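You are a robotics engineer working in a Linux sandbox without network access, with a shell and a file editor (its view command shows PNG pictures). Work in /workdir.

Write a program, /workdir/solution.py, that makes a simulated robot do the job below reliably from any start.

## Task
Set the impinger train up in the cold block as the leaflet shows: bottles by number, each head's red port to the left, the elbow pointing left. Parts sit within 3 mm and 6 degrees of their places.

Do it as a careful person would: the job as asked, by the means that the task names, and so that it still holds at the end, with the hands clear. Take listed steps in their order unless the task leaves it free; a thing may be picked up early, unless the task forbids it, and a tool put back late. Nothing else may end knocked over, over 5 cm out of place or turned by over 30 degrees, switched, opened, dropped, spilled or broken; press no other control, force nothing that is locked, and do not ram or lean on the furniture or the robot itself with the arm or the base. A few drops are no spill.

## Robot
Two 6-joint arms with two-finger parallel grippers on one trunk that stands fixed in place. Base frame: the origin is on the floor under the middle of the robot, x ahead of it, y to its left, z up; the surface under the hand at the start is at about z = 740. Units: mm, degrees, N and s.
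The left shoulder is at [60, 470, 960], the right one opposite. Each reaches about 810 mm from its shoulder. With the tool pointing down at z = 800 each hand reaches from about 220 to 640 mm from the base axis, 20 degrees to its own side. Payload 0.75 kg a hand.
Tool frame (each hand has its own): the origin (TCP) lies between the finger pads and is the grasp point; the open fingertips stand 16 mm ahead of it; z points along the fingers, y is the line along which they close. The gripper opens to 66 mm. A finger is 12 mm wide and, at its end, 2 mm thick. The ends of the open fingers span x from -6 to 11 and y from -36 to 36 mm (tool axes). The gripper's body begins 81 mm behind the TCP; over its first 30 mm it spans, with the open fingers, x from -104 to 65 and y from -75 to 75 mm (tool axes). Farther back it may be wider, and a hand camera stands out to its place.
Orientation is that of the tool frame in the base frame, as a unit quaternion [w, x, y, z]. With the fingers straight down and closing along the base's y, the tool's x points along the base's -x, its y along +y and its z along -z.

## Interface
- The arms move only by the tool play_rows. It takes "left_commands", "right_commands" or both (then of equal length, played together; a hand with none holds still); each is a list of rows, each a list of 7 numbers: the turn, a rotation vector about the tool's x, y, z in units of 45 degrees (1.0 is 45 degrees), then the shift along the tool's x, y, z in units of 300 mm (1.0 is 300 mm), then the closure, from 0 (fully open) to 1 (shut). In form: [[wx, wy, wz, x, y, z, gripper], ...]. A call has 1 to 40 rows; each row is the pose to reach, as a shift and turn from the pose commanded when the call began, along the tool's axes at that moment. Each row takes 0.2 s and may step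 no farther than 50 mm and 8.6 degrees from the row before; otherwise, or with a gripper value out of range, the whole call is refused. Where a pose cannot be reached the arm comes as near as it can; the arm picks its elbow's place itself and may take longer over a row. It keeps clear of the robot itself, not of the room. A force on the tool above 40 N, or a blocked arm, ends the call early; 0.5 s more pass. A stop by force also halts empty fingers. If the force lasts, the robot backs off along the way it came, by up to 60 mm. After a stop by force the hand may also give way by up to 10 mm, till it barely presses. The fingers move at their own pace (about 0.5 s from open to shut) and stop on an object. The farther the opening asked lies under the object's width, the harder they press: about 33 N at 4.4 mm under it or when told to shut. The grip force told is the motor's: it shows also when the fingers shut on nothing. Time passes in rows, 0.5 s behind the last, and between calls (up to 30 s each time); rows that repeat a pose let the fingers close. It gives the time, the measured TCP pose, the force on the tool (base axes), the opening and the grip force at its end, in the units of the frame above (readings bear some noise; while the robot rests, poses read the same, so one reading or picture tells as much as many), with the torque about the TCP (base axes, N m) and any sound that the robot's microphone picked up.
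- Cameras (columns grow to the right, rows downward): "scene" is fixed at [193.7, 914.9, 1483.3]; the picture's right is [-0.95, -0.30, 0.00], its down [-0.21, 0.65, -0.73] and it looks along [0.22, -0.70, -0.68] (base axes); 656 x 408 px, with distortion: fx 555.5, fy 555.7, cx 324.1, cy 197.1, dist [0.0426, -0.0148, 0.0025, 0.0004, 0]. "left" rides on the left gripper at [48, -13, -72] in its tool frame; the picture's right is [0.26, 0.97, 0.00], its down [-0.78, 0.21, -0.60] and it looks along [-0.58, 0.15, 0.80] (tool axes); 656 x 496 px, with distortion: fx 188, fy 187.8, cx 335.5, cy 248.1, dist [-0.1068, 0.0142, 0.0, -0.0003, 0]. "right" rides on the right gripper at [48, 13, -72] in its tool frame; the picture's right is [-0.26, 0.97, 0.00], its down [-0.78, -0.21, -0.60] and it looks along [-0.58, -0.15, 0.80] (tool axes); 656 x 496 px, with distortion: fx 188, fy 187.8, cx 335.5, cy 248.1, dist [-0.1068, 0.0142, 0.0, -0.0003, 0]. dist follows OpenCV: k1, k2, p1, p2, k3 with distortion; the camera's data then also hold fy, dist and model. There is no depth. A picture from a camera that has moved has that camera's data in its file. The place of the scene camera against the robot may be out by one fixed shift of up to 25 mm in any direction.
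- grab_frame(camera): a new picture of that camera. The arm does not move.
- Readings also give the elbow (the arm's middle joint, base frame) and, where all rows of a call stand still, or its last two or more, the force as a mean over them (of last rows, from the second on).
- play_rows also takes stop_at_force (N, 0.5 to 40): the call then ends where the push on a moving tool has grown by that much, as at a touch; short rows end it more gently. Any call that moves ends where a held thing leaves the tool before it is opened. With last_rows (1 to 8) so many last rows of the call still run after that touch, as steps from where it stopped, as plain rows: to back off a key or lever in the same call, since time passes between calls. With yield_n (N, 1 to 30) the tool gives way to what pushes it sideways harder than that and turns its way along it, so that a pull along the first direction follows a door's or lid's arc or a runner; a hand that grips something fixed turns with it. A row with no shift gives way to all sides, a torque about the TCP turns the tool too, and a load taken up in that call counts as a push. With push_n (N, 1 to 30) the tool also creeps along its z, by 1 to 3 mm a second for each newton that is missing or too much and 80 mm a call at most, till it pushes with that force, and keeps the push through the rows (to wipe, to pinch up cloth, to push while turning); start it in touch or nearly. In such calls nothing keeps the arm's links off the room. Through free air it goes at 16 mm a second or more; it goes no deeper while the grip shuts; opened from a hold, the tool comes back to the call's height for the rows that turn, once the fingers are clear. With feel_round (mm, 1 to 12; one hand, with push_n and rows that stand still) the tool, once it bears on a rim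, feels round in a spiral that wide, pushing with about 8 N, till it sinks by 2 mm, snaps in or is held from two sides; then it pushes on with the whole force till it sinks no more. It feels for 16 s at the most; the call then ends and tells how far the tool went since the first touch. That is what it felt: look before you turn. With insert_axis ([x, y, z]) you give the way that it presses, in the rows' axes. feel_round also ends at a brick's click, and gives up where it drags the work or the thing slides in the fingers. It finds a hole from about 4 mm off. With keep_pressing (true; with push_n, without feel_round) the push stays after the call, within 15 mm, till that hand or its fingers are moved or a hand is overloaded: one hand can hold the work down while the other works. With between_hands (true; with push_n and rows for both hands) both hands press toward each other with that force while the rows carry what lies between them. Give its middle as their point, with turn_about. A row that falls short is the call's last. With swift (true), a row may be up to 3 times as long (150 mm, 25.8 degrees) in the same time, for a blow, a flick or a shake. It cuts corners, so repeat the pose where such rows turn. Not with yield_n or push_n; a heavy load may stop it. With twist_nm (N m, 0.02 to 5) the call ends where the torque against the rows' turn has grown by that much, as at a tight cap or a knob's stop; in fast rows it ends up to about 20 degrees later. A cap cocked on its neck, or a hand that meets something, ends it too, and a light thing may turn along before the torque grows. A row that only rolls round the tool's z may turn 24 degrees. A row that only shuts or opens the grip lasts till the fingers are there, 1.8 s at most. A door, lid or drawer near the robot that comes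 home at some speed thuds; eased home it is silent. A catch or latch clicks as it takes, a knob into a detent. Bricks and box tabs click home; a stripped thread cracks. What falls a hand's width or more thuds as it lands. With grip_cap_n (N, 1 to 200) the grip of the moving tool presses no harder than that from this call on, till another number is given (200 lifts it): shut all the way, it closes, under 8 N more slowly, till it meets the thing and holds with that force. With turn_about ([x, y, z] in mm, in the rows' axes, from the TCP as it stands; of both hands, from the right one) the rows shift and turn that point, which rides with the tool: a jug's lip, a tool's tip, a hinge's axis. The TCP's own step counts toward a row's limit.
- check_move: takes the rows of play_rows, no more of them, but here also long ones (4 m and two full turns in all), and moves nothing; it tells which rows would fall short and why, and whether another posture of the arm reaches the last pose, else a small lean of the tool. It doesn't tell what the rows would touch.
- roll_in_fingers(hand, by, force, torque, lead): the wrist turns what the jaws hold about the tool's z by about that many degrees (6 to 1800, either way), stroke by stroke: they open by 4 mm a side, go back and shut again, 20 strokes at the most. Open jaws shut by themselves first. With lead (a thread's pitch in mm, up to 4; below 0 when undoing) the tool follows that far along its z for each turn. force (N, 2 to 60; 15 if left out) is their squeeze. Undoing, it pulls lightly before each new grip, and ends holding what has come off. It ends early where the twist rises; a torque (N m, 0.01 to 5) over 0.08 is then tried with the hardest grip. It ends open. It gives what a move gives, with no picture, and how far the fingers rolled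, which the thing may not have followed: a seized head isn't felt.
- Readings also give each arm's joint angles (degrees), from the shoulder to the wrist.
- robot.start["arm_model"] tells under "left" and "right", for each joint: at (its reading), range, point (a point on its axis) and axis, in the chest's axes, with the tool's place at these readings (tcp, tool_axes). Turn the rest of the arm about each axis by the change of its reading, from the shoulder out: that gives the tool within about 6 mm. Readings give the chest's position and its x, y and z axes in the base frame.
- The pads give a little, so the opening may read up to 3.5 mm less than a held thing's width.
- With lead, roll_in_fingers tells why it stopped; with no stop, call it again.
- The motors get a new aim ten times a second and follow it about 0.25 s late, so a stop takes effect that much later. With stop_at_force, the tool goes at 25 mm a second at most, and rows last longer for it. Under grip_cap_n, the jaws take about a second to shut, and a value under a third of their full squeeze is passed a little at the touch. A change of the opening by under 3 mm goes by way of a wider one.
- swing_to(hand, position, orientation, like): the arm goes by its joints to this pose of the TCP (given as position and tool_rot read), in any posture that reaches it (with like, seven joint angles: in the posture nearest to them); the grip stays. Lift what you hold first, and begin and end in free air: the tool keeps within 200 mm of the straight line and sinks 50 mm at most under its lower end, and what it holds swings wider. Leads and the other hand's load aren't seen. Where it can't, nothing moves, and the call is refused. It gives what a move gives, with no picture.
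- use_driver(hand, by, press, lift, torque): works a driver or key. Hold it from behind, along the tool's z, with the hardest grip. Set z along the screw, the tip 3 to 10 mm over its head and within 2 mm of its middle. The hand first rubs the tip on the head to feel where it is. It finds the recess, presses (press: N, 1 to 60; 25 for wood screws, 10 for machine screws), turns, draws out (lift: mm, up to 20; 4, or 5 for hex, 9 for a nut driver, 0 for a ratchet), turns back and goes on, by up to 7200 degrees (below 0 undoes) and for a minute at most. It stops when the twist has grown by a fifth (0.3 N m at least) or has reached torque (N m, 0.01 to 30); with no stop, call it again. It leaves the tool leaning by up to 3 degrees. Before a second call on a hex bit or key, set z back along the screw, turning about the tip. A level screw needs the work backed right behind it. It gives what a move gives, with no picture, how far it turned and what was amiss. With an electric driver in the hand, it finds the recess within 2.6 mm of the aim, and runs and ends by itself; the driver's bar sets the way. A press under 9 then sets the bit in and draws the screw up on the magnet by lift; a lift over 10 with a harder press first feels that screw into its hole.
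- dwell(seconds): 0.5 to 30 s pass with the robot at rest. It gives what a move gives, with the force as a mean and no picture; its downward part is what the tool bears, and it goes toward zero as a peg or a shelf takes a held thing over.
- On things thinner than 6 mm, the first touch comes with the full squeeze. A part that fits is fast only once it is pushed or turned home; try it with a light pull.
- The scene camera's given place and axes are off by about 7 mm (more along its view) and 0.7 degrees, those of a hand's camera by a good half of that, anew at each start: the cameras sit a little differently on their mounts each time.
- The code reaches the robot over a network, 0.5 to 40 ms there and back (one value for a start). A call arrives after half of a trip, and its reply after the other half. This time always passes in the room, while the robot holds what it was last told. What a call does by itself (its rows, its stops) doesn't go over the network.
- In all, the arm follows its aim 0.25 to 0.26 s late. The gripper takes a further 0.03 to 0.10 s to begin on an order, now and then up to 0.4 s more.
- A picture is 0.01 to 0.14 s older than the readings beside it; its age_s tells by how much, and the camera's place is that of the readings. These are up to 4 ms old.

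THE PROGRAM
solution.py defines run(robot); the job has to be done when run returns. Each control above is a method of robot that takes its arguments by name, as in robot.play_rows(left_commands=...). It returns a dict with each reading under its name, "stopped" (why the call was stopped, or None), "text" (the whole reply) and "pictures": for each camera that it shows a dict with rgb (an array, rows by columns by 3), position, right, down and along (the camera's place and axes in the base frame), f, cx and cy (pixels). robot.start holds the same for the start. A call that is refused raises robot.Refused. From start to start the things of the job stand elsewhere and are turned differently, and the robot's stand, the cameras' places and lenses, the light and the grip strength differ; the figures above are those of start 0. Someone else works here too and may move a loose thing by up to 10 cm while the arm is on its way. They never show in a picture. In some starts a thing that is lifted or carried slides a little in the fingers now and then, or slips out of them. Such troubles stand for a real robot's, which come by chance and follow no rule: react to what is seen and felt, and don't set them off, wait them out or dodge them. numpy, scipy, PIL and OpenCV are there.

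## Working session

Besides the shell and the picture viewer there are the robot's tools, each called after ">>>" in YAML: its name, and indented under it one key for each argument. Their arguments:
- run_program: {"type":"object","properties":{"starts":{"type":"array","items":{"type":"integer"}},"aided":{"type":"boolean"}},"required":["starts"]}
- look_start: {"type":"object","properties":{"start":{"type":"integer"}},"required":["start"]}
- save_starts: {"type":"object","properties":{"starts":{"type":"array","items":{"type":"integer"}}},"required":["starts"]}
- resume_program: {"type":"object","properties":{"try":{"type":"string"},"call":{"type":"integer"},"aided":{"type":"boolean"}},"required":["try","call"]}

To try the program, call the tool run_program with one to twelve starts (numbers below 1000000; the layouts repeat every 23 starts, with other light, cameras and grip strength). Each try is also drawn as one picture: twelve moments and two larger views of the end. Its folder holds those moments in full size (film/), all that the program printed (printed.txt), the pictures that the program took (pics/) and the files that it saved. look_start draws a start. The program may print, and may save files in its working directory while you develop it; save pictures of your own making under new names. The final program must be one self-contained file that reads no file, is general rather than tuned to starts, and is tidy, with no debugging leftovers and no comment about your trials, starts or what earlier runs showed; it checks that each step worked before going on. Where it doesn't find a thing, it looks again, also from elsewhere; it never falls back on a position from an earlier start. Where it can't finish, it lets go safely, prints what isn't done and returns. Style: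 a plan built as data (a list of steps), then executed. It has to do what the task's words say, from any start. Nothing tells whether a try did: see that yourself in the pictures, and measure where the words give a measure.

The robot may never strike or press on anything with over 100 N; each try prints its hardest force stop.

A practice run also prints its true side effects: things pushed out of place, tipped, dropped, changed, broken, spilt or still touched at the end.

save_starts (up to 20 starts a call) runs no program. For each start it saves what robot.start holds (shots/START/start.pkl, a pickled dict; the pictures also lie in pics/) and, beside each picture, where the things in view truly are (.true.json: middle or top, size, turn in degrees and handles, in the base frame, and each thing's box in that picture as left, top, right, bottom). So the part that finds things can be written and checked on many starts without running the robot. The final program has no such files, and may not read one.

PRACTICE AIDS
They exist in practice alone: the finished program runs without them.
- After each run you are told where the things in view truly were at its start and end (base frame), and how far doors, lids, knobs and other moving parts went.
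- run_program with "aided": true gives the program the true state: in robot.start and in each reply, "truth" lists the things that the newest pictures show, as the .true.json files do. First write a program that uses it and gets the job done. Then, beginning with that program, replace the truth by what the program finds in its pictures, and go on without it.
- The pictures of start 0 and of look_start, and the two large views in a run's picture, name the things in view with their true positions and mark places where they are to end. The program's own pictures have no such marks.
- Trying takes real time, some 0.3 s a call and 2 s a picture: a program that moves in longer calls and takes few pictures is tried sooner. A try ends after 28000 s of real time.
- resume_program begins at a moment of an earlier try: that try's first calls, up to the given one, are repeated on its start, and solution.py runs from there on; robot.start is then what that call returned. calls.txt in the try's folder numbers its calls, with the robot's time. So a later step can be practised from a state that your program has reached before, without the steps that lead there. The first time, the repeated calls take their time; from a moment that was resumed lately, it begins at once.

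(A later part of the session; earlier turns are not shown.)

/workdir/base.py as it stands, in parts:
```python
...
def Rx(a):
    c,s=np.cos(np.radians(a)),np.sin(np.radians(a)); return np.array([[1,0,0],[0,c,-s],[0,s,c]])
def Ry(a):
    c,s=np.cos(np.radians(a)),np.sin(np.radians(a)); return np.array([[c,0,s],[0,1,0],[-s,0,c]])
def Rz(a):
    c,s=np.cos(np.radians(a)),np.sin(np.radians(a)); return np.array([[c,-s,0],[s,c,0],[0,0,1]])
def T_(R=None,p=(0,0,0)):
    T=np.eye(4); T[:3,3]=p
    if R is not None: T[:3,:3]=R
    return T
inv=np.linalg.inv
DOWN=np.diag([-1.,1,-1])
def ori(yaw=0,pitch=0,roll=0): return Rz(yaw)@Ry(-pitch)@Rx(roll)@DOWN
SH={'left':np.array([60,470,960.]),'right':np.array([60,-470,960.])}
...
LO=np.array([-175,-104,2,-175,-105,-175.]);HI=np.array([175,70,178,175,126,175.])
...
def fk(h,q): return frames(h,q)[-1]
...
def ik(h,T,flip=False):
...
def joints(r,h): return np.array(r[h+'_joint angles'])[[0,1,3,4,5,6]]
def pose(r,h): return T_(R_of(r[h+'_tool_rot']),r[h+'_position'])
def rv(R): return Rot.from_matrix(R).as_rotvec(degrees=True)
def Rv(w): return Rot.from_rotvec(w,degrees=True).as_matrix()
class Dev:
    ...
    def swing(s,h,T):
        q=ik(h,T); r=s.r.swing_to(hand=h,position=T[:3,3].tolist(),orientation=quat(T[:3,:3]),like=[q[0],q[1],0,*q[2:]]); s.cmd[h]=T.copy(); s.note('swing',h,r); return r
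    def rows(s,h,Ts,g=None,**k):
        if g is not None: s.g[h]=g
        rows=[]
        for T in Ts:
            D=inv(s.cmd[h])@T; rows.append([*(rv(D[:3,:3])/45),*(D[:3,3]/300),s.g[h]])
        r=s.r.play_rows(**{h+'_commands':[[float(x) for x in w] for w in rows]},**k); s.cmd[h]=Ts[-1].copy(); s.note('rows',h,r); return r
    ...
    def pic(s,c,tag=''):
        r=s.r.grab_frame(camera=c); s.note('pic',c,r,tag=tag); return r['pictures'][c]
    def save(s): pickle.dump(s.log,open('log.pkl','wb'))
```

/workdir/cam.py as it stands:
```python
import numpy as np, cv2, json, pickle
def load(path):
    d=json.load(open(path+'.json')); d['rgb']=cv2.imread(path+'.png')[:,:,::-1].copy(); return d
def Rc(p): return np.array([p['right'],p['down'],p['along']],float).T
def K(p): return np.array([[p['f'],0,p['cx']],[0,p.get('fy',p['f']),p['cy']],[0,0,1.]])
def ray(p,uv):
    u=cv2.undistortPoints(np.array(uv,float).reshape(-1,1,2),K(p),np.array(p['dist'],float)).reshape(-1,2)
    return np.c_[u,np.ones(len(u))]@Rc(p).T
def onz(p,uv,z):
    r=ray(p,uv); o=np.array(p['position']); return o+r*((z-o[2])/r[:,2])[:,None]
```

View /workdir/v/a.png

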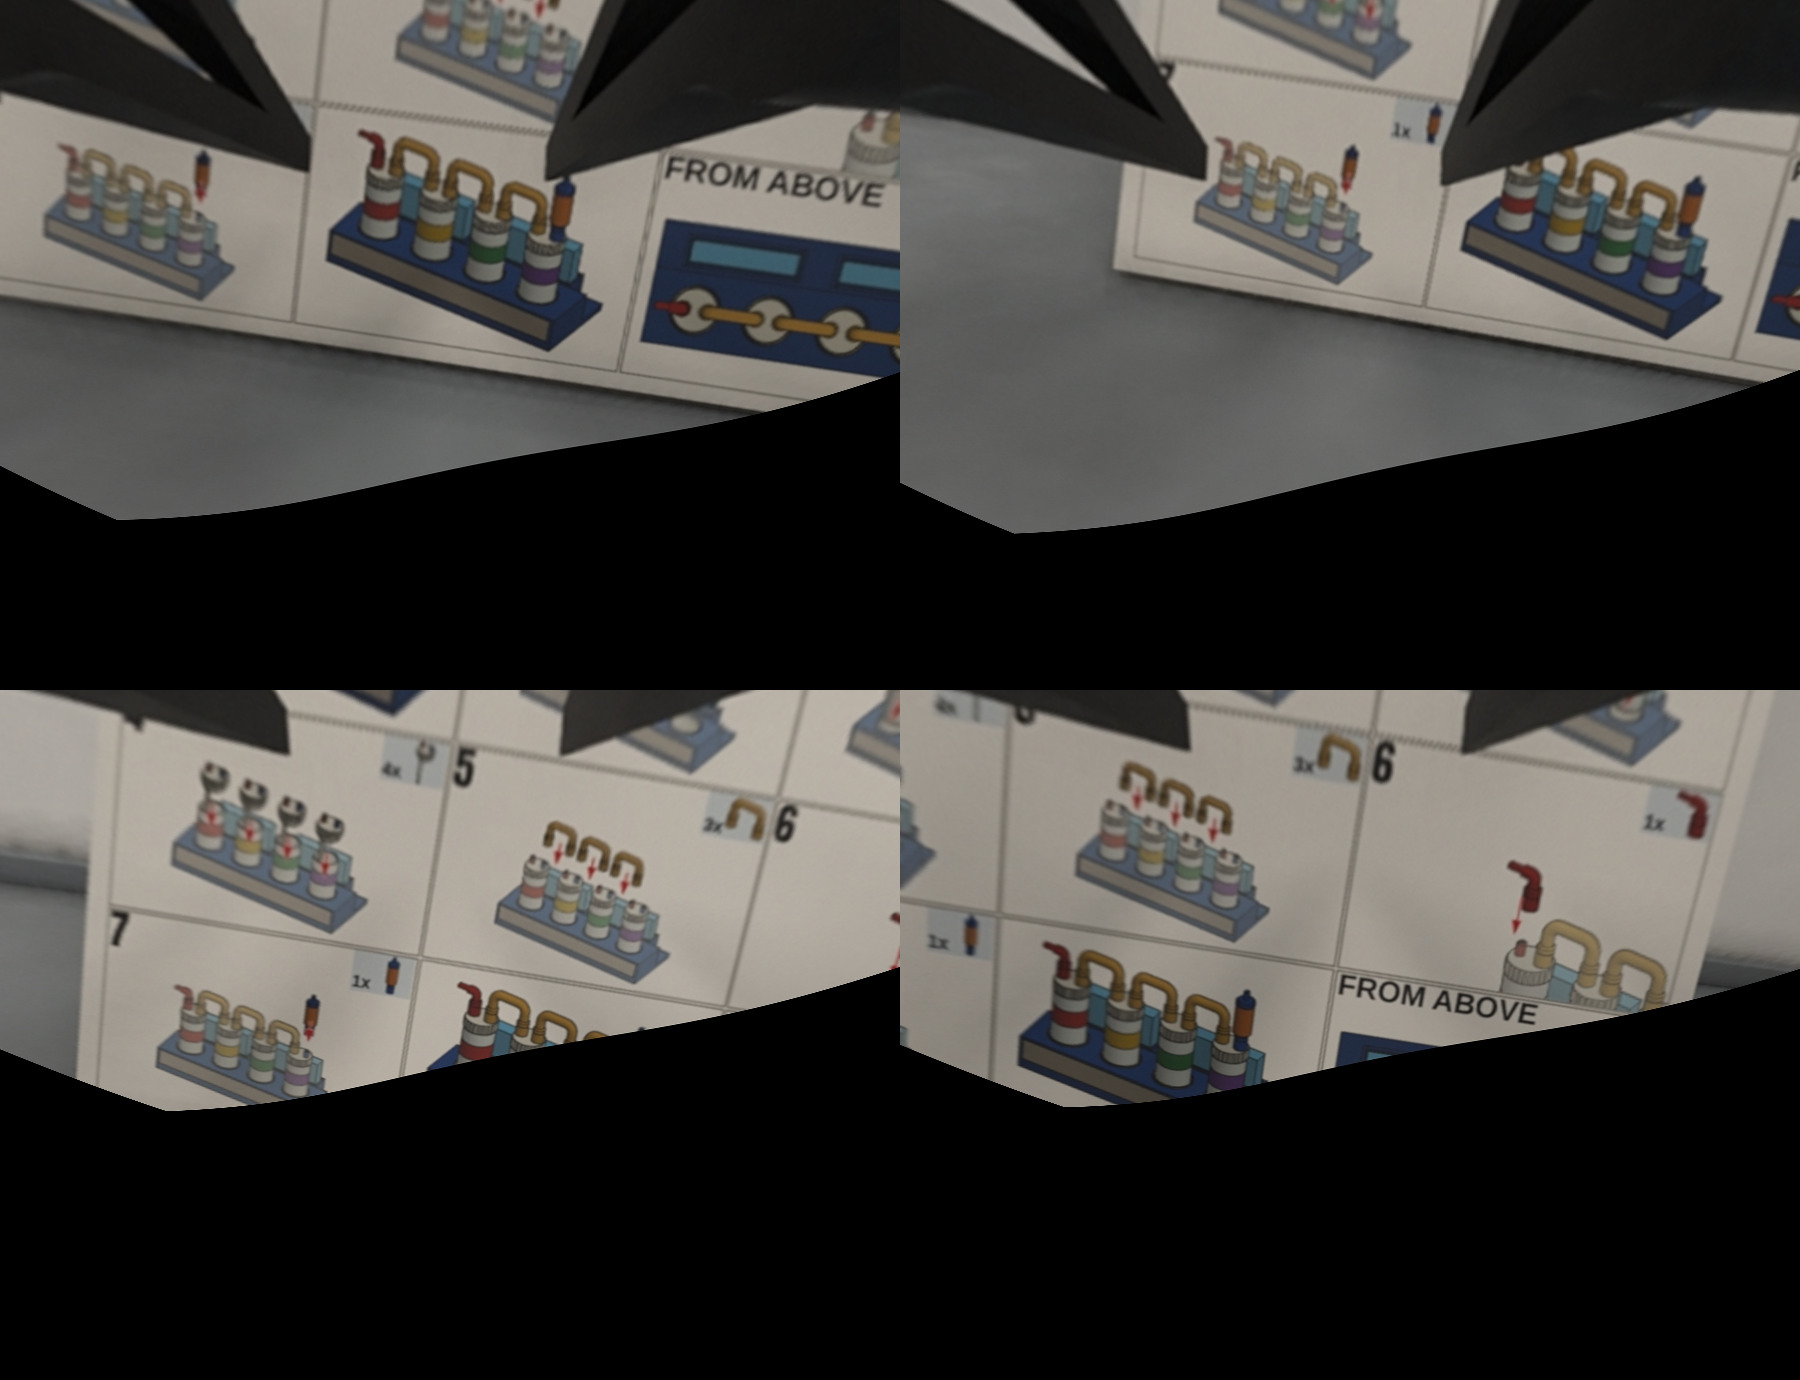

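```bash
cd /workdir; cat > a1.py <<'E'
from base import *
L=pickle.load(open('runs/005_start0/log.pkl','rb'))
h='left'
k=0
for i,e in enumerate(L):
    if e['kind']=='pic' or e['h']!=h: continue
    k+=1
    q=joints(e['st'],h); qc=ik(h,e['cmd'][h]); T=pose(e['st'],h)
    if 76<k<86:
        print(k,e['st']['t'],T[:3,3]-e['cmd'][h][:3,3],q,qc,e['st']['stopped'],[l for l in e['st']['text'].split('\n') if not l.startswith(('left_','right_','chest','t:'))])
print(L[-1]['st'].keys())
ims=[e['st']['pictures']['left']['rgb'][::-1,::-1,::-1] for e in L if e.get('tag')=='grip' and e['h']=='left']
print([e['st']['left_width'] for e in L if e.get('tag')=='grip'])
cv2.imwrite('v/a.png',np.hstack(ims[::2]))
E
python3 a1.py
```

```text
77 74.1 [-5.5   0.3  -9.04] [27.5 45.6 52.7  7.2 89.9 75.1] [27.15 45.54 51.06  7.49 90.54 74.42] None ["left joints allow a turn about the tool's z of: [250.0, -100.0]"]
78 75.2 [ -8.7    2.91 -18.66] [ 9.6 37.4 71.8 20.6 80.3 51.5] [ 9.58 36.64 69.44 21.08 81.33 51.52] None ["left joints allow a turn about the tool's z of: [220.0, -120.0]"]
79 80.0 [ -1.19   2.55 -18.19] [ 22.2  43.7  58.7   1.7  92.3 -97.3] [ 22.46  41.25  59.28   1.73  91.86 -97.62] None ["left joints allow a turn about the tool's z of: [70.0, -270.0]"]
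80 82.9 [ 15.99  -2.86 -46.65] [  27.5   37.5   65.7  -10.2   90.6 -175. ] [ 28.03  19.91  84.76 -10.42  72.38  91.59] None ['left hand out of reach, approached as far as the arm can: row 12 (row 12: joint 6 at its end (1 is at the shoulder); short by 4.0 mm and 9.0 degrees)', "left joints allow a turn about the tool's z of: [0.0, -350.0]"]
81 83.7 [ -0.83 -13.83 -63.63] [  28.    37.4   65.9  -10.8   90.4 -175. ] [25.23 19.57 81.97 -8.33 72.73 48.96] None ['left hand out of reach, approached as far as the arm can: row 1 (row 1: joint 6 at its end (1 is at the shoulder); short by 5.0 mm and 8.0 degrees)', "left joints allow a turn about the tool's z of: [0.0, -350.0]"]
82 85.4 [-86.64  12.44 -52.41] [  28.3    9.4  108.6  -19.9   47.6 -134.6] [ 14.44  49.39  30.9   13.88 113.61  73.51] None ["left joints allow a turn about the tool's z of: [40.0, -310.0]"]
83 87.1 [-12.08 -52.19   1.52] [  30.9   22.3   92.8  -16.9   66.8 -175. ] [   5.67   10.42  118.15   46.71   35.45 -108.24] None ['left hand out of reach, approached as far as the arm can: row 6 (row 6: joint 6 at its end (1 is at the shoulder); short by 2.0 mm and 3.0 degrees)', "left joints allow a turn about the tool's z of: [0.0, -350.0]"]
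84 88.9 [-20.14 145.86 -23.76] [  20.7   11.9  107.6  -15.    67.7 -140.8] [ 22.16   3.72 124.35  58.67  24.46 -60.55] None ["left joints allow a turn about the tool's z of: [30.0, -310.0]"]
85 92.0 [-45.85 249.54 -38.79] [   0.9   -5.7  146.9   70.8   10.2 -150.9] [ 44.23  23.65  88.18 -18.35  64.18 113.7 ] None ["left joints allow a turn about the tool's z of: [20.0, -330.0]"]
dict_keys(['stopped', 'text', 't', 'left_position', 'left_tool_rot', 'left_contact_force', 'left_wrist_torque', 'left_width', 'left_finger_force', 'left_joint angles', 'left_elbow', 'right_position', 'right_tool_rot', 'right_contact_force', 'right_wrist_torque', 'right_width', 'right_finger_force', 'right_joint angles', 'right_elbow', 'chest position', 'chest axes', 'pictures', 'arm_model', "left joints allow a turn about the tool's z of", 'taken', 'left hand out of reach, approached as far as the arm can', 'left_mean force', 'right_mean force'])
[65.9, 65.9, 50.0, 50.0, 33.0, 33.0, 17.1, 17.1, 0.0, 0.0]
```

View /workdir/runs/005_start0/film.png

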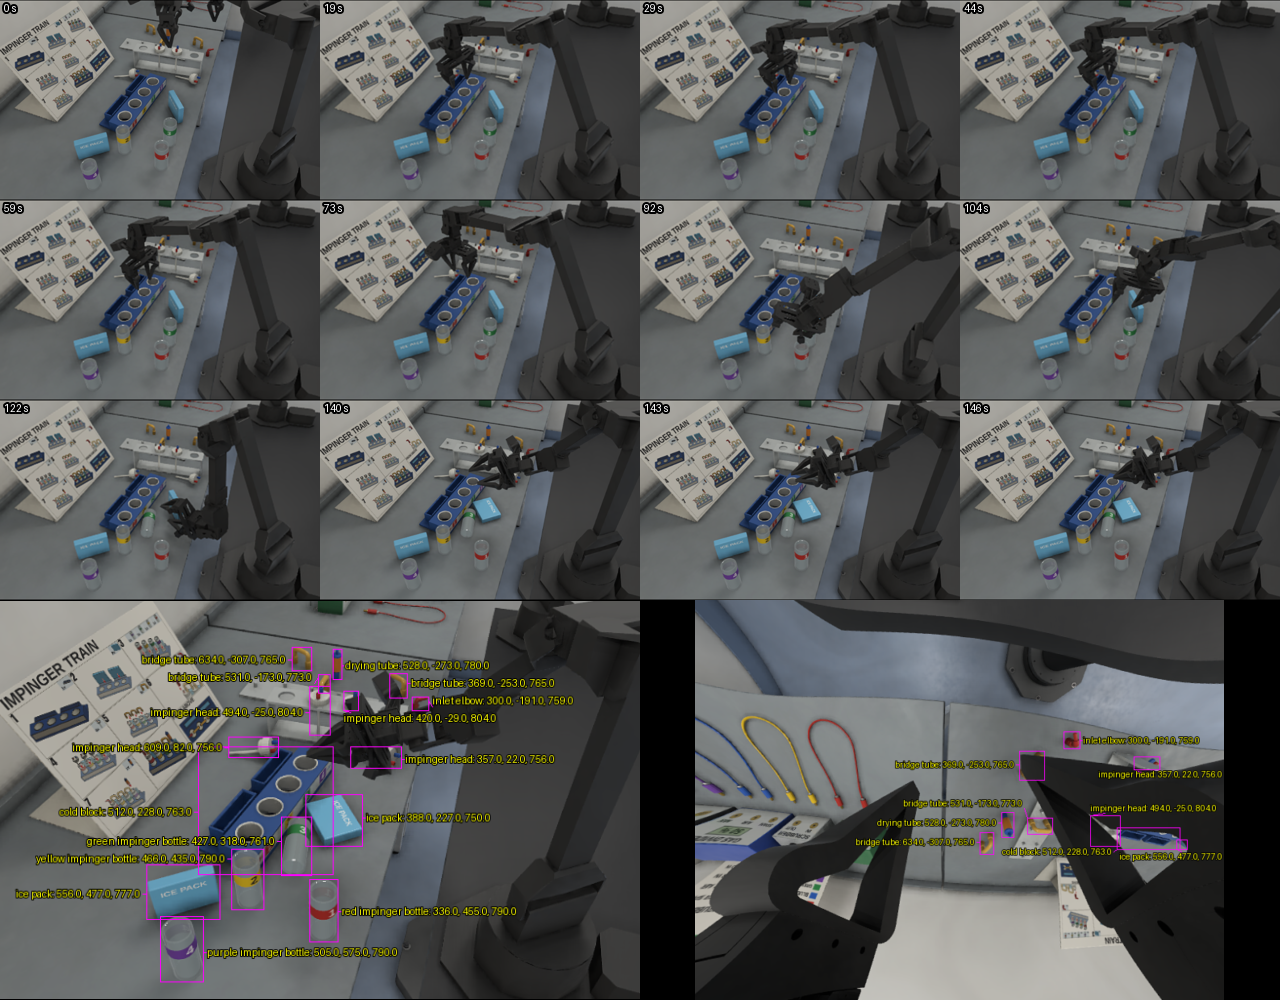

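```bash
cd /workdir; cat >> base.py <<'E'
    def jrows(s,h,qs,g=None,**k):
        r=None
        for i in range(0,len(qs),40):
            r=s.rows(h,[fk(h,q) for q in qs[i:i+40]],g,**k)
            if r['stopped'] or 'out of reach' in r['text']: print('TROUBLE',r['stopped'],[l for l in r['text'].split('\n') if 'reach' in l]); raise SystemExit
        return r
    def jmove(s,h,q,g=None,hold=0,**k):
        q0=ik(h,s.cmd[h]); n=1
        while True:
            qs=[q0+(q-q0)*i/n for i in range(n+1)]; Ts=[fk(h,x) for x in qs]
            if all(np.linalg.norm(a[:3,3]-b[:3,3])<45 and np.linalg.norm(rv(a[:3,:3].T@b[:3,:3]))<8.2 for a,b in zip(Ts,Ts[1:])): break
            n+=1
        return s.jrows(h,qs[1:]+[q]*hold,g,**k)
    def go(s,h,T,**k): return s.jmove(h,ik(h,T),**k)
def okq(q,m=8): return q is not None and not((q<LO+m).any() or (q>HI-m).any()) and q[4]>15
E
cat > e2.py <<'E'
def run(robot):
    D=Dev(robot)
    try: body(D)
    except SystemExit: pass
    finally: D.save()
def body(D):
    rng=np.random.default_rng(0)
    D.swing('right',T_(ori(20),[300,-400,1000]))
    D.swing('left',T_(ori(-30),[400,300,1000]))
    tr=D.r.start['truth']
    def views(h,c,n,dist,zmin,tag,spread=(0,0,0)):
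        k=0;qs=[]
        for it in range(4000):
            cc=np.array(c,float)+rng.uniform(-1,1,3)*spread
            y0=np.degrees(np.arctan2(cc[1]-SH[h][1],cc[0]-60))
            R=Rz(y0)@Ry(-rng.uniform(-15,50))@Rx(rng.uniform(-20,20))@Rz(rng.uniform(-160,160))@DOWN
            T=T_(R,cc-R[:,2]*rng.uniform(*dist)-R[:,0]*rng.uniform(-10,30)); q=ik(h,T)
            if not okq(q) or T[2,3]<zmin or abs(q[3])>60 or T[0,3]>660: continue
            qs.append(q)
            if len(qs)==n: break
        q=ik(h,D.cmd[h])
        while qs:
            i=int(np.argmin([np.abs(x-q).max() for x in qs])); q=qs.pop(i)
            D.jmove(h,q); D.pic(h,tag)
        T=D.cmd[h].copy(); T[2,3]+=40
        if okq(ik(h,T)): D.go(h,T)
    B=[t for t in tr if t['name']=='cold block'][0]['centre']
    views('left',[B[0],B[1],790],30,(100,220),900,'block',(30,60,0))
    D.go('left',T_(ori(-30),[350,450,1000]))
    D.go('right',T_(ori(20),[400,-200,1000]))
    views('right',[B[0],B[1],790],24,(100,250),900,'block',(30,60,0))
    D.go('right',T_(ori(20),[300,-400,1000]))
E
cat base.py e2.py > solution.py
```

```text
(no output)
```

>>> run_program:
  starts: [4,22,27]
  aided: true

```text
start 4: the program ran to its end; ended at 103 s after 115 calls; force stops 0; side effects: none; picture: runs/006_start4/film.png
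truly, at the start (base frame, mm): cold block middle [505.0, 65.0, 763.0], turned -90.0 degrees; red impinger bottle middle [286.0, 237.0, 790.0], turned -31.0 degrees; yellow impinger bottle middle [456.0, 279.0, 790.0], turned -9.0 degrees; green impinger bottle middle [370.0, 183.0, 790.0], turned 19.0 degrees; purple impinger bottle middle [571.0, 465.0, 790.0], turned -142.0 degrees; impinger head middle [297.0, -148.0, 756.0], turned -31.0 degrees; impinger head middle [402.0, -76.0, 754.0], turned 5.0 degrees; impinger head middle [510.0, -160.0, 804.0], turned -90.0 degrees; impinger head middle [638.0, -106.0, 756.0], turned -130.0 degrees; bridge tube middle [322.0, 67.0, 765.0], turned 39.0 degrees; bridge tube middle [621.0, -363.0, 765.0], turned 172.0 degrees; bridge tube middle [581.0, -193.0, 752.0], turned 10.0 degrees; inlet elbow middle [374.0, -368.0, 759.0], turned 13.0 degrees; drying tube middle [724.0, -155.0, 780.0], turned 99.0 degrees; ice pack middle [596.0, 366.0, 777.0], turned 4.0 degrees; ice pack middle [657.0, 182.0, 777.0], turned 108.0 degrees
truly, at the end (base frame, mm): cold block middle [505.0, 65.0, 763.0], turned -90.0 degrees; red impinger bottle middle [286.0, 237.0, 790.0], turned -31.0 degrees; yellow impinger bottle middle [456.0, 279.0, 790.0], turned -9.0 degrees; green impinger bottle middle [370.0, 183.0, 790.0], turned 19.0 degrees; purple impinger bottle middle [571.0, 465.0, 790.0], turned -142.0 degrees; impinger head middle [297.0, -148.0, 756.0], turned -31.0 degrees; impinger head middle [402.0, -76.0, 754.0], turned 5.0 degrees; impinger head middle [510.0, -160.0, 804.0], turned -90.0 degrees; impinger head middle [638.0, -106.0, 756.0], turned -130.0 degrees; bridge tube middle [322.0, 67.0, 765.0], turned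 39.0 degrees; bridge tube middle [621.0, -363.0, 765.0], turned 172.0 degrees; bridge tube middle [581.0, -193.0, 752.0], turned 10.0 degrees; inlet elbow middle [374.0, -368.0, 759.0], turned 13.0 degrees; drying tube middle [724.0, -155.0, 780.0], turned 99.0 degrees; ice pack middle [596.0, 366.0, 777.0], turned 4.0 degrees; ice pack middle [657.0, 182.0, 777.0], turned 108.0 degrees

start 22: the program ran to its end; ended at 100 s after 114 calls; force stops 0; side effects: none; picture: runs/006_start22/film.png
truly, at the start (base frame, mm): cold block middle [489.0, -35.0, 763.0], turned -90.0 degrees; red impinger bottle middle [345.0, 364.0, 790.0], turned -68.0 degrees; yellow impinger bottle middle [384.0, 251.0, 790.0], turned 70.0 degrees; green impinger bottle middle [410.0, 180.0, 790.0], turned -88.0 degrees; purple impinger bottle middle [496.0, 348.0, 790.0], turned 28.0 degrees; impinger head middle [329.0, -149.0, 756.0], turned -63.0 degrees; impinger head middle [439.0, -265.0, 804.0], turned -88.0 degrees; impinger head middle [513.0, -262.0, 804.0], turned -88.0 degrees; impinger head middle [651.0, -257.0, 756.0], turned 177.0 degrees; bridge tube middle [618.0, -162.0, 765.0], turned 99.0 degrees; bridge tube middle [591.0, -374.0, 773.0], turned -43.0 degrees; bridge tube middle [555.0, -456.0, 770.0], turned -128.0 degrees; inlet elbow middle [314.0, -331.0, 759.0], turned 173.0 degrees; drying tube middle [723.0, -392.0, 780.0], turned 171.0 degrees; ice pack middle [351.0, 52.0, 777.0], turned 178.0 degrees; ice pack middle [562.0, 249.0, 777.0], turned -102.0 degrees
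truly, at the end (base frame, mm): cold block middle [489.0, -35.0, 763.0], turned -90.0 degrees; red impinger bottle middle [345.0, 364.0, 790.0], turned -68.0 degrees; yellow impinger bottle middle [384.0, 251.0, 790.0], turned 70.0 degrees; green impinger bottle middle [410.0, 180.0, 790.0], turned -88.0 degrees; purple impinger bottle middle [496.0, 348.0, 790.0], turned 28.0 degrees; impinger head middle [329.0, -149.0, 756.0], turned -63.0 degrees; impinger head middle [439.0, -265.0, 804.0], turned -88.0 degrees; impinger head middle [513.0, -262.0, 804.0], turned -88.0 degrees; impinger head middle [651.0, -257.0, 756.0], turned 177.0 degrees; bridge tube middle [618.0, -162.0, 765.0], turned 99.0 degrees; bridge tube middle [591.0, -374.0, 773.0], turned -43.0 degrees; bridge tube middle [555.0, -456.0, 770.0], turned -128.0 degrees; inlet elbow middle [314.0, -331.0, 759.0], turned 173.0 degrees; drying tube middle [723.0, -392.0, 780.0], turned 171.0 degrees; ice pack middle [351.0, 52.0, 777.0], turned 178.0 degrees; ice pack middle [562.0, 249.0, 777.0], turned -102.0 degrees

start 27: the program ran to its end; ended at 103 s after 115 calls; force stops 0; side effects: none; picture: runs/006_start27/film.png
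truly, at the start (base frame, mm): cold block middle [505.0, 65.0, 763.0], turned -90.0 degrees; red impinger bottle middle [286.0, 237.0, 790.0], turned -31.0 degrees; yellow impinger bottle middle [456.0, 279.0, 790.0], turned -9.0 degrees; green impinger bottle middle [370.0, 183.0, 790.0], turned 19.0 degrees; purple impinger bottle middle [571.0, 465.0, 790.0], turned -142.0 degrees; impinger head middle [297.0, -148.0, 756.0], turned -31.0 degrees; impinger head middle [402.0, -76.0, 754.0], turned 5.0 degrees; impinger head middle [510.0, -160.0, 804.0], turned -90.0 degrees; impinger head middle [638.0, -106.0, 756.0], turned -130.0 degrees; bridge tube middle [322.0, 67.0, 765.0], turned 39.0 degrees; bridge tube middle [621.0, -363.0, 765.0], turned 172.0 degrees; bridge tube middle [581.0, -193.0, 752.0], turned 10.0 degrees; inlet elbow middle [374.0, -368.0, 759.0], turned 13.0 degrees; drying tube middle [724.0, -155.0, 780.0], turned 99.0 degrees; ice pack middle [596.0, 366.0, 777.0], turned 4.0 degrees; ice pack middle [657.0, 182.0, 777.0], turned 108.0 degrees
truly, at the end (base frame, mm): cold block middle [505.0, 65.0, 763.0], turned -90.0 degrees; red impinger bottle middle [286.0, 237.0, 790.0], turned -31.0 degrees; yellow impinger bottle middle [456.0, 279.0, 790.0], turned -9.0 degrees; green impinger bottle middle [370.0, 183.0, 790.0], turned 19.0 degrees; purple impinger bottle middle [571.0, 465.0, 790.0], turned -142.0 degrees; impinger head middle [297.0, -148.0, 756.0], turned -31.0 degrees; impinger head middle [402.0, -76.0, 754.0], turned 5.0 degrees; impinger head middle [510.0, -160.0, 804.0], turned -90.0 degrees; impinger head middle [638.0, -106.0, 756.0], turned -130.0 degrees; bridge tube middle [322.0, 67.0, 765.0], turned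 39.0 degrees; bridge tube middle [621.0, -363.0, 765.0], turned 172.0 degrees; bridge tube middle [581.0, -193.0, 752.0], turned 10.0 degrees; inlet elbow middle [374.0, -368.0, 759.0], turned 13.0 degrees; drying tube middle [724.0, -155.0, 780.0], turned 99.0 degrees; ice pack middle [596.0, 366.0, 777.0], turned 4.0 degrees; ice pack middle [657.0, 182.0, 777.0], turned 108.0 degrees
```

```bash
cd /workdir; cat > a2.py <<'E'
from base import *
import cam
L=pickle.load(open('runs/006_start4/log.pkl','rb'))
P=[e['st']['pictures'][e['h']] for e in L if e.get('tag')=='block']
def top(p,z,c=(505,65),s=2,W=760,H=400):
    u,v=np.meshgrid((np.arange(W)-W/2)/s,(np.arange(H)-H/2)/s)
    X=(np.stack([c[0]-v,c[1]-u,z+0*u],-1)-p['position'])@cam.Rc(p)
    uv=cv2.projectPoints(X.reshape(-1,3),np.zeros(3),np.zeros(3),cam.K(p),np.array(p['dist'],float))[0].reshape(H,W,2).astype(np.float32)
    return cv2.remap(p['rgb'][:,:,::-1],uv[...,0],uv[...,1],cv2.INTER_CUBIC)
ims=[top(P[i],780) for i in (0,7,14,21,32,45)]
for im in ims:
    cv2.rectangle(im,(80,80),(680,320),(0,255,0),1)
cv2.imwrite('v/a.png',np.vstack([np.hstack(ims[i:i+2]) for i in (0,2,4)]))
E
python3 a2.py
```

```text
(no output)
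```

View /workdir/v/a.png

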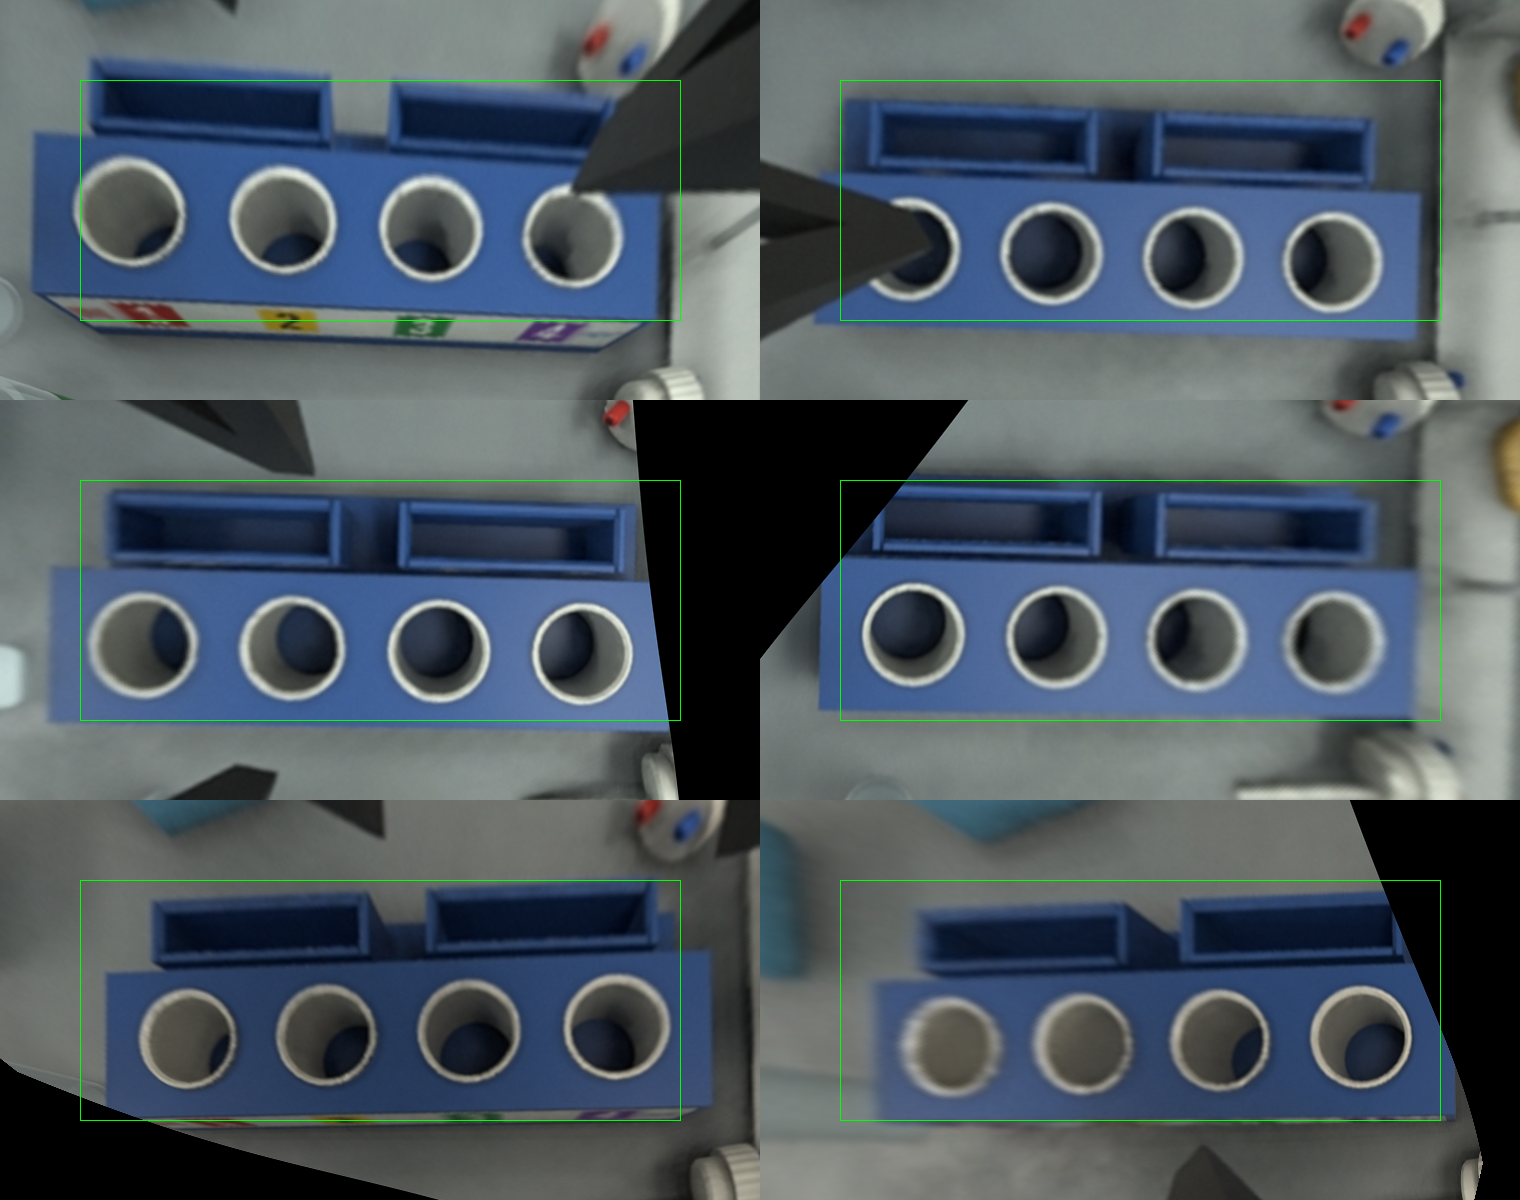

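```bash
cd /workdir; cat > vis0.py <<'E'
from base import *
import cam
from scipy.optimize import least_squares
def camT(p):
    U,_,V=np.linalg.svd(cam.Rc(p)); return T_(U@V,p['position'])
def proj(p,Xc):
    z=np.maximum(Xc[...,2],1e-3); x=Xc[...,0]/z; y=Xc[...,1]/z; k1,k2,p1,p2,k3=p['dist']; r=x*x+y*y; g=1+r*(k1+r*(k2+r*k3))
    return np.stack([p['f']*(x*g+2*p1*x*y+p2*(r+2*x*x))+p['cx'],p['fy']*(y*g+p1*(r+2*y*y)+2*p2*x*y)+p['cy']],-1)
def ap(T,X): return X@T[:3,:3].T+T[:3,3]
def tw(x): return T_(Rv(x[3:6]),x[:3])
def untw(T): return np.r_[T[:3,3],rv(T[:3,:3])]
def samp(im,uv):
    s=uv.shape[:-1]; m=uv.reshape(-1,2).astype(np.float32); n=len(m); w=1024; pad=(-n)%w
    m=np.vstack([m,np.zeros((pad,2),np.float32)]).reshape(-1,w,2)
    o=cv2.remap(im,m[...,0],m[...,1],cv2.INTER_LINEAR,borderMode=cv2.BORDER_CONSTANT,borderValue=0)
    return o.reshape(-1,*im.shape[2:])[:n].reshape(*s,*im.shape[2:])
def circ(c,r,n):
    a=np.arange(n)*2*np.pi/n; N=np.c_[np.cos(a),np.sin(a),0*a]; return c+r*N,np.c_[-N[:,1],N[:,0],0*a],N
def seg(a,b,N,n):
    a,b=np.array(a,float),np.array(b,float); t=(np.arange(n)+.5)/n; d=(b-a)/np.linalg.norm(b-a); return a+t[:,None]*(b-a),np.tile(d,(n,1)),np.tile(np.array(N,float),(n,1))
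# block frame: x along row (1->4), y toward the slots, z up from table
def blockpts(m):
    sp,yw,r,zr,yb,zt,xs,ls,ys0,ys1,zs=m
    P=[];S=[]
    for i in range(4):
        X,t,N=circ(np.array([(i-1.5)*sp,yw,zr]),r,40); P.append((X,t,-N)); S+=[0]*40
    for a,b,N,n,k in (((-150,-60,zt),(150,-60,zt),(0,-1,0),50,1),((-150,-60,zt),(-150,yb,zt),(-1,0,0),16,2),((150,-60,zt),(150,yb,zt),(1,0,0),16,3)):
        P.append(seg(a,b,N,n)); S+=[k]*n
    for s in(-1,1):
        P.append(seg((s*xs-ls,ys1,zs),(s*xs+ls,ys1,zs),(0,1,0),20)); S+=[4]*20
    return [np.vstack([p[i] for p in P]) for i in range(3)]+[np.array(S)]
M0=np.array([72,-22,25.5,42,16,42,72,57,20,53,45.])
def blue(rgb):
    f=rgb.astype(np.float32); return (f[...,2]-f[...,0])/(f.sum(-1)+30)
def measure(p,T,m,R):
    X,t,N,S=blockpts(m); Xc=ap(T,X); eye=inv(T)[:3,3]
    uv=proj(p,Xc); d=proj(p,ap(T,X+.1*t))-uv; n=np.c_[d[:,1],-d[:,0]]; n/=np.linalg.norm(n,axis=1)[:,None]+1e-9
    n*=np.sign(((proj(p,ap(T,X+.1*N))-uv)*n).sum(1))[:,None]
    ok=(Xc[:,2]>30)&(np.hypot(Xc[:,0],Xc[:,1])<2.2*Xc[:,2])&(uv>4).all(1)&(uv<[651,491]).all(1)
    ok&=(S==0)|(((eye-X)*N).sum(1)<-5)
    s=np.arange(-R-2,R+2.01,.5); U=uv[:,None]+s[:,None]*n[:,None]
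    C=samp(p['f32'],U); B=samp(p['blue'],U); g=np.zeros(B.shape); 
    G=np.where((S==0)[:,None],C[...,0],C[...,0]-C[...,2]); g[:,1:-1]=G[:,2:]-G[:,:-2]
    gate=(np.roll(B,4,1)>.12)&(np.roll(B,-3,1)<.13)&(np.roll(C[...,0],-3,1)>62); gate[:,:4]=0; gate[:,-4:]=0
    i=np.argmax(g*gate*np.exp(-s*s/(2*R*R)),1).clip(1,len(s)-2); a=np.arange(len(i)); g0,g1,g2=g[a,i-1],g[a,i],g[a,i+1]
    ok&=gate[a,i]&(g1>8)&(g1>=g0)&(g1>=g2)
    w=g[a[:,None],(i[:,None]+np.arange(-3,4)).clip(0,len(s)-1)]; w=np.maximum(w-.4*g1[:,None],0)
    o=s[i]+.5*(w*np.arange(-3,4)).sum(1)/(w.sum(1)+1e-9)
    return np.where(ok)[0],(uv+o[:,None]*n)[ok],n[ok]
def fitblock(p,T,m=M0):
    p['f32']=p['rgb'].astype(np.float32); p['blue']=blue(p['rgb'])
    X,t,N,S=blockpts(m); r=S==0
    b=cv2.GaussianBlur(np.clip(p['blue']*5,0,1),(0,0),1.5); w=cv2.GaussianBlur(np.clip((p['f32'][...,0]-90)/60,0,1),(0,0),1.5)
    best=(-1,)
    for a in np.arange(-7,7.1,.7):
      for c in np.arange(-7,7.1,.7):
        for e in (-4,-2,0,2,4):
          Tc=T_(Rv([a,c,e]))@T; Xi=ap(Tc,X[r]+2*N[r]); 
          sc=(samp(w,proj(p,Xi))*samp(b,proj(p,ap(Tc,X[r]-4*N[r])))).sum()
          if sc>best[0]: best=(sc,Tc)
    T=best[1]
    for R in (6,4,3,2,2):
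        i,uv,n=measure(p,T,m,R)
        if len(i)<30: return None
        f=lambda x:np.r_[((proj(p,ap(T@tw(x),X[i]))-uv)*n).sum(1),x*.01]
        s=least_squares(f,np.zeros(6),loss='cauchy',f_scale=R/4); T=T@tw(s.x)
    return T,(i,uv,n),np.std(f(np.zeros(6))*0+s.fun)
E
cat > a3.py <<'E'
from vis0 import *
out={}
for run,c in (('006_start4',(505,65)),('006_start27',(505,65)),('006_start22',(489,-35))):
    L=pickle.load(open(f'runs/{run}/log.pkl','rb')); B=T_(Rz(-90),(*c,740)); V=[]
    for e in L:
        if e.get('tag')!='block': continue
        h=e['h']; p=e['st']['pictures'][h]; r=fitblock(p,inv(camT(p))@B)
        if r is None: continue
        V.append(dict(h=h,p={k:v for k,v in p.items() if k not in('f32','blue')},T=r[0],obs=r[1],rms=r[2],Tr=pose(e['st'],h),q=joints(e['st'],h),qc=ik(h,e['cmd'][h]),B=B))
    print(run,len(V),[(len(v['obs'][0]),round(v['rms'],2)) for v in V[::4]]); out[run]=V
pickle.dump(out,open('blockfit.pkl','wb'))
E
time python3 a3.py
```

```text
006_start4 54 [(148, np.float64(0.59)), (162, np.float64(0.42)), (204, np.float64(0.36)), (175, np.float64(0.34)), (181, np.float64(0.32)), (218, np.float64(0.27)), (175, np.float64(0.34)), (139, np.float64(0.49)), (153, np.float64(0.59)), (136, np.float64(0.21)), (167, np.float64(0.43)), (162, np.float64(0.54)), (152, np.float64(0.55)), (208, np.float64(0.36))]
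006_start27 54 [(171, np.float64(0.6)), (169, np.float64(0.43)), (204, np.float64(0.41)), (182, np.float64(0.34)), (183, np.float64(0.28)), (224, np.float64(0.28)), (187, np.float64(0.29)), (155, np.float64(0.5)), (148, np.float64(0.62)), (148, np.float64(0.24)), (163, np.float64(0.44)), (142, np.float64(0.58)), (139, np.float64(0.63)), (208, np.float64(0.34))]
006_start22 54 [(192, np.float64(0.34)), (159, np.float64(0.6)), (170, np.float64(0.4)), (178, np.float64(0.39)), (176, np.float64(0.53)), (185, np.float64(0.49)), (175, np.float64(0.39)), (175, np.float64(0.34)), (176, np.float64(0.57)), (181, np.float64(0.37)), (191, np.float64(0.38)), (175, np.float64(0.45)), (216, np.float64(0.45)), (175, np.float64(0.59))]
real	0m40.948s
user	0m40.284s
sys	0m0.751s
```

```bash
cd /workdir; cat > a4.py <<'E'
from vis0 import *
O=pickle.load(open('blockfit.pkl','rb')); V=[v for r in O.values() for v in r]
m=M0.copy(); free=[0,1,2,3,9,10]
for v in V: v['p']['f32']=v['p']['rgb'].astype(np.float32); v['p']['blue']=blue(v['p']['rgb'])
for it in range(6):
    H=np.eye(len(free))*.01;g=np.zeros(len(free));st=[]
    for v in V:
        i,uv,n=measure(v['p'],v['T'],m,2)
        def f(x):
            mm=m.copy(); mm[free]+=x[6:]; return ((proj(v['p'],ap(v['T']@tw(x[:6]),blockpts(mm)[0][i]))-uv)*n).sum(1)
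        r=f(np.zeros(6+len(free))); J=np.array([(f(e*.01)-r)/.01 for e in np.eye(6+len(free))]).T
        w=1/(1+(r/.4)**2); A=J.T@(J*w[:,None]); b=J.T@(w*r); Ai=inv(A[:6,:6]+1e-3*np.eye(6))
        H+=A[6:,6:]-A[6:,:6]@Ai@A[:6,6:]; g+=b[6:]-A[6:,:6]@Ai@b[:6]; st.append((Ai,A,b)); v['info']=A[:6,:6]/.3**2; v['rms']=np.median(abs(r))*1.48
    dm=-np.linalg.solve(H,g); m[free]+=dm
    for v,(Ai,A,b) in zip(V,st): v['T']=v['T']@tw(-Ai@(b[:6]+A[:6,6:]@dm))
    print(m,np.median([v['rms'] for v in V]))
for v in V: v['p'].pop('f32');v['p'].pop('blue')
pickle.dump(O,open('blockfit2.pkl','wb'))
for run,V in O.items():
    for h in SH:
        E=np.array([untw(inv(v['Tr'])@v['B']@inv(v['T'])@inv(camT(v['p']))@v['Tr']) for v in V if v['h']==h])
        print(run,h,'tool-frame err mean',E.mean(0),'sd',E.std(0))
        X=np.array([untw(inv(v['Tr'])@camT(v['p'])) for v in V if v['h']==h]); print('   mount',X.mean(0),X.std(0))
E
time python3 a4.py
```

```text
[ 70.75 -22.15  25.06  43.39  16.    42.    72.    57.    20.    51.97  41.09] 0.3442249227708459
[ 70.14 -22.08  24.86  44.33  16.    42.    72.    57.    20.    50.91  41.31] 0.22432709343648058
[ 69.94 -22.03  24.8   44.65  16.    42.    72.    57.    20.    50.54  41.52] 0.17739385760050652
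[ 69.89 -22.02  24.78  44.73  16.    42.    72.    57.    20.    50.4   41.6 ] 0.17362355430968268
[ 69.88 -22.02  24.77  44.75  16.    42.    72.    57.    20.    50.32  41.66] 0.16953875917048544
[ 69.87 -22.01  24.77  44.76  16.    42.    72.    57.    20.    50.29  41.67] 0.17108946104376452
006_start4 left tool-frame err mean [-1.83 -2.54  3.48  0.4  -0.08 -1.84] sd [2.85 2.69 0.83 1.37 1.38 0.51]
   mount [ 48.11 -12.78 -72.42 -31.15 -23.99  72.49] [1.02 0.77 0.32 0.08 0.05 0.05]
006_start4 right tool-frame err mean [ 0.95  0.28  1.39 -0.24  0.02  1.51] sd [3.84 4.47 2.33 1.33 1.34 0.36]
   mount [ 48.23  12.76 -73.55 -25.69 -33.39 100.83] [0.34 0.27 0.21 0.06 0.09 0.05]
006_start27 left tool-frame err mean [ 1.78  2.81 -2.13  0.5   0.18 -1.9 ] sd [2.11 2.26 1.75 1.44 1.4  0.69]
   mount [ 48.43 -13.02 -72.25 -31.18 -23.97  72.42] [0.83 1.03 0.36 0.07 0.08 0.05]
006_start27 right tool-frame err mean [-4.91  0.18  3.69  0.01 -0.7   0.85] sd [3.39 3.06 1.96 1.55 1.25 0.56]
   mount [ 48.18  13.06 -73.45 -25.68 -33.36 100.83] [0.57 0.66 0.21 0.09 0.08 0.07]
006_start22 left tool-frame err mean [ 2.38  1.64 -1.98  0.64  0.66  1.52] sd [4.42 3.3  1.95 1.2  1.45 0.63]
   mount [ 48.49 -12.75 -73.06 -31.16 -23.99  72.45] [0.67 0.79 0.22 0.08 0.09 0.07]
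006_start22 right tool-frame err mean [ 2.88  3.55 -0.8  -0.05  0.05  1.09] sd [4.65 3.09 1.86 1.35 1.19 0.47]
   mount [ 48.15  12.67 -73.09 -25.71 -33.39 100.77] [0.52 0.69 0.29 0.09 0.06 0.05]
real	0m6.243s
user	0m5.600s
sys	0m0.819s
```

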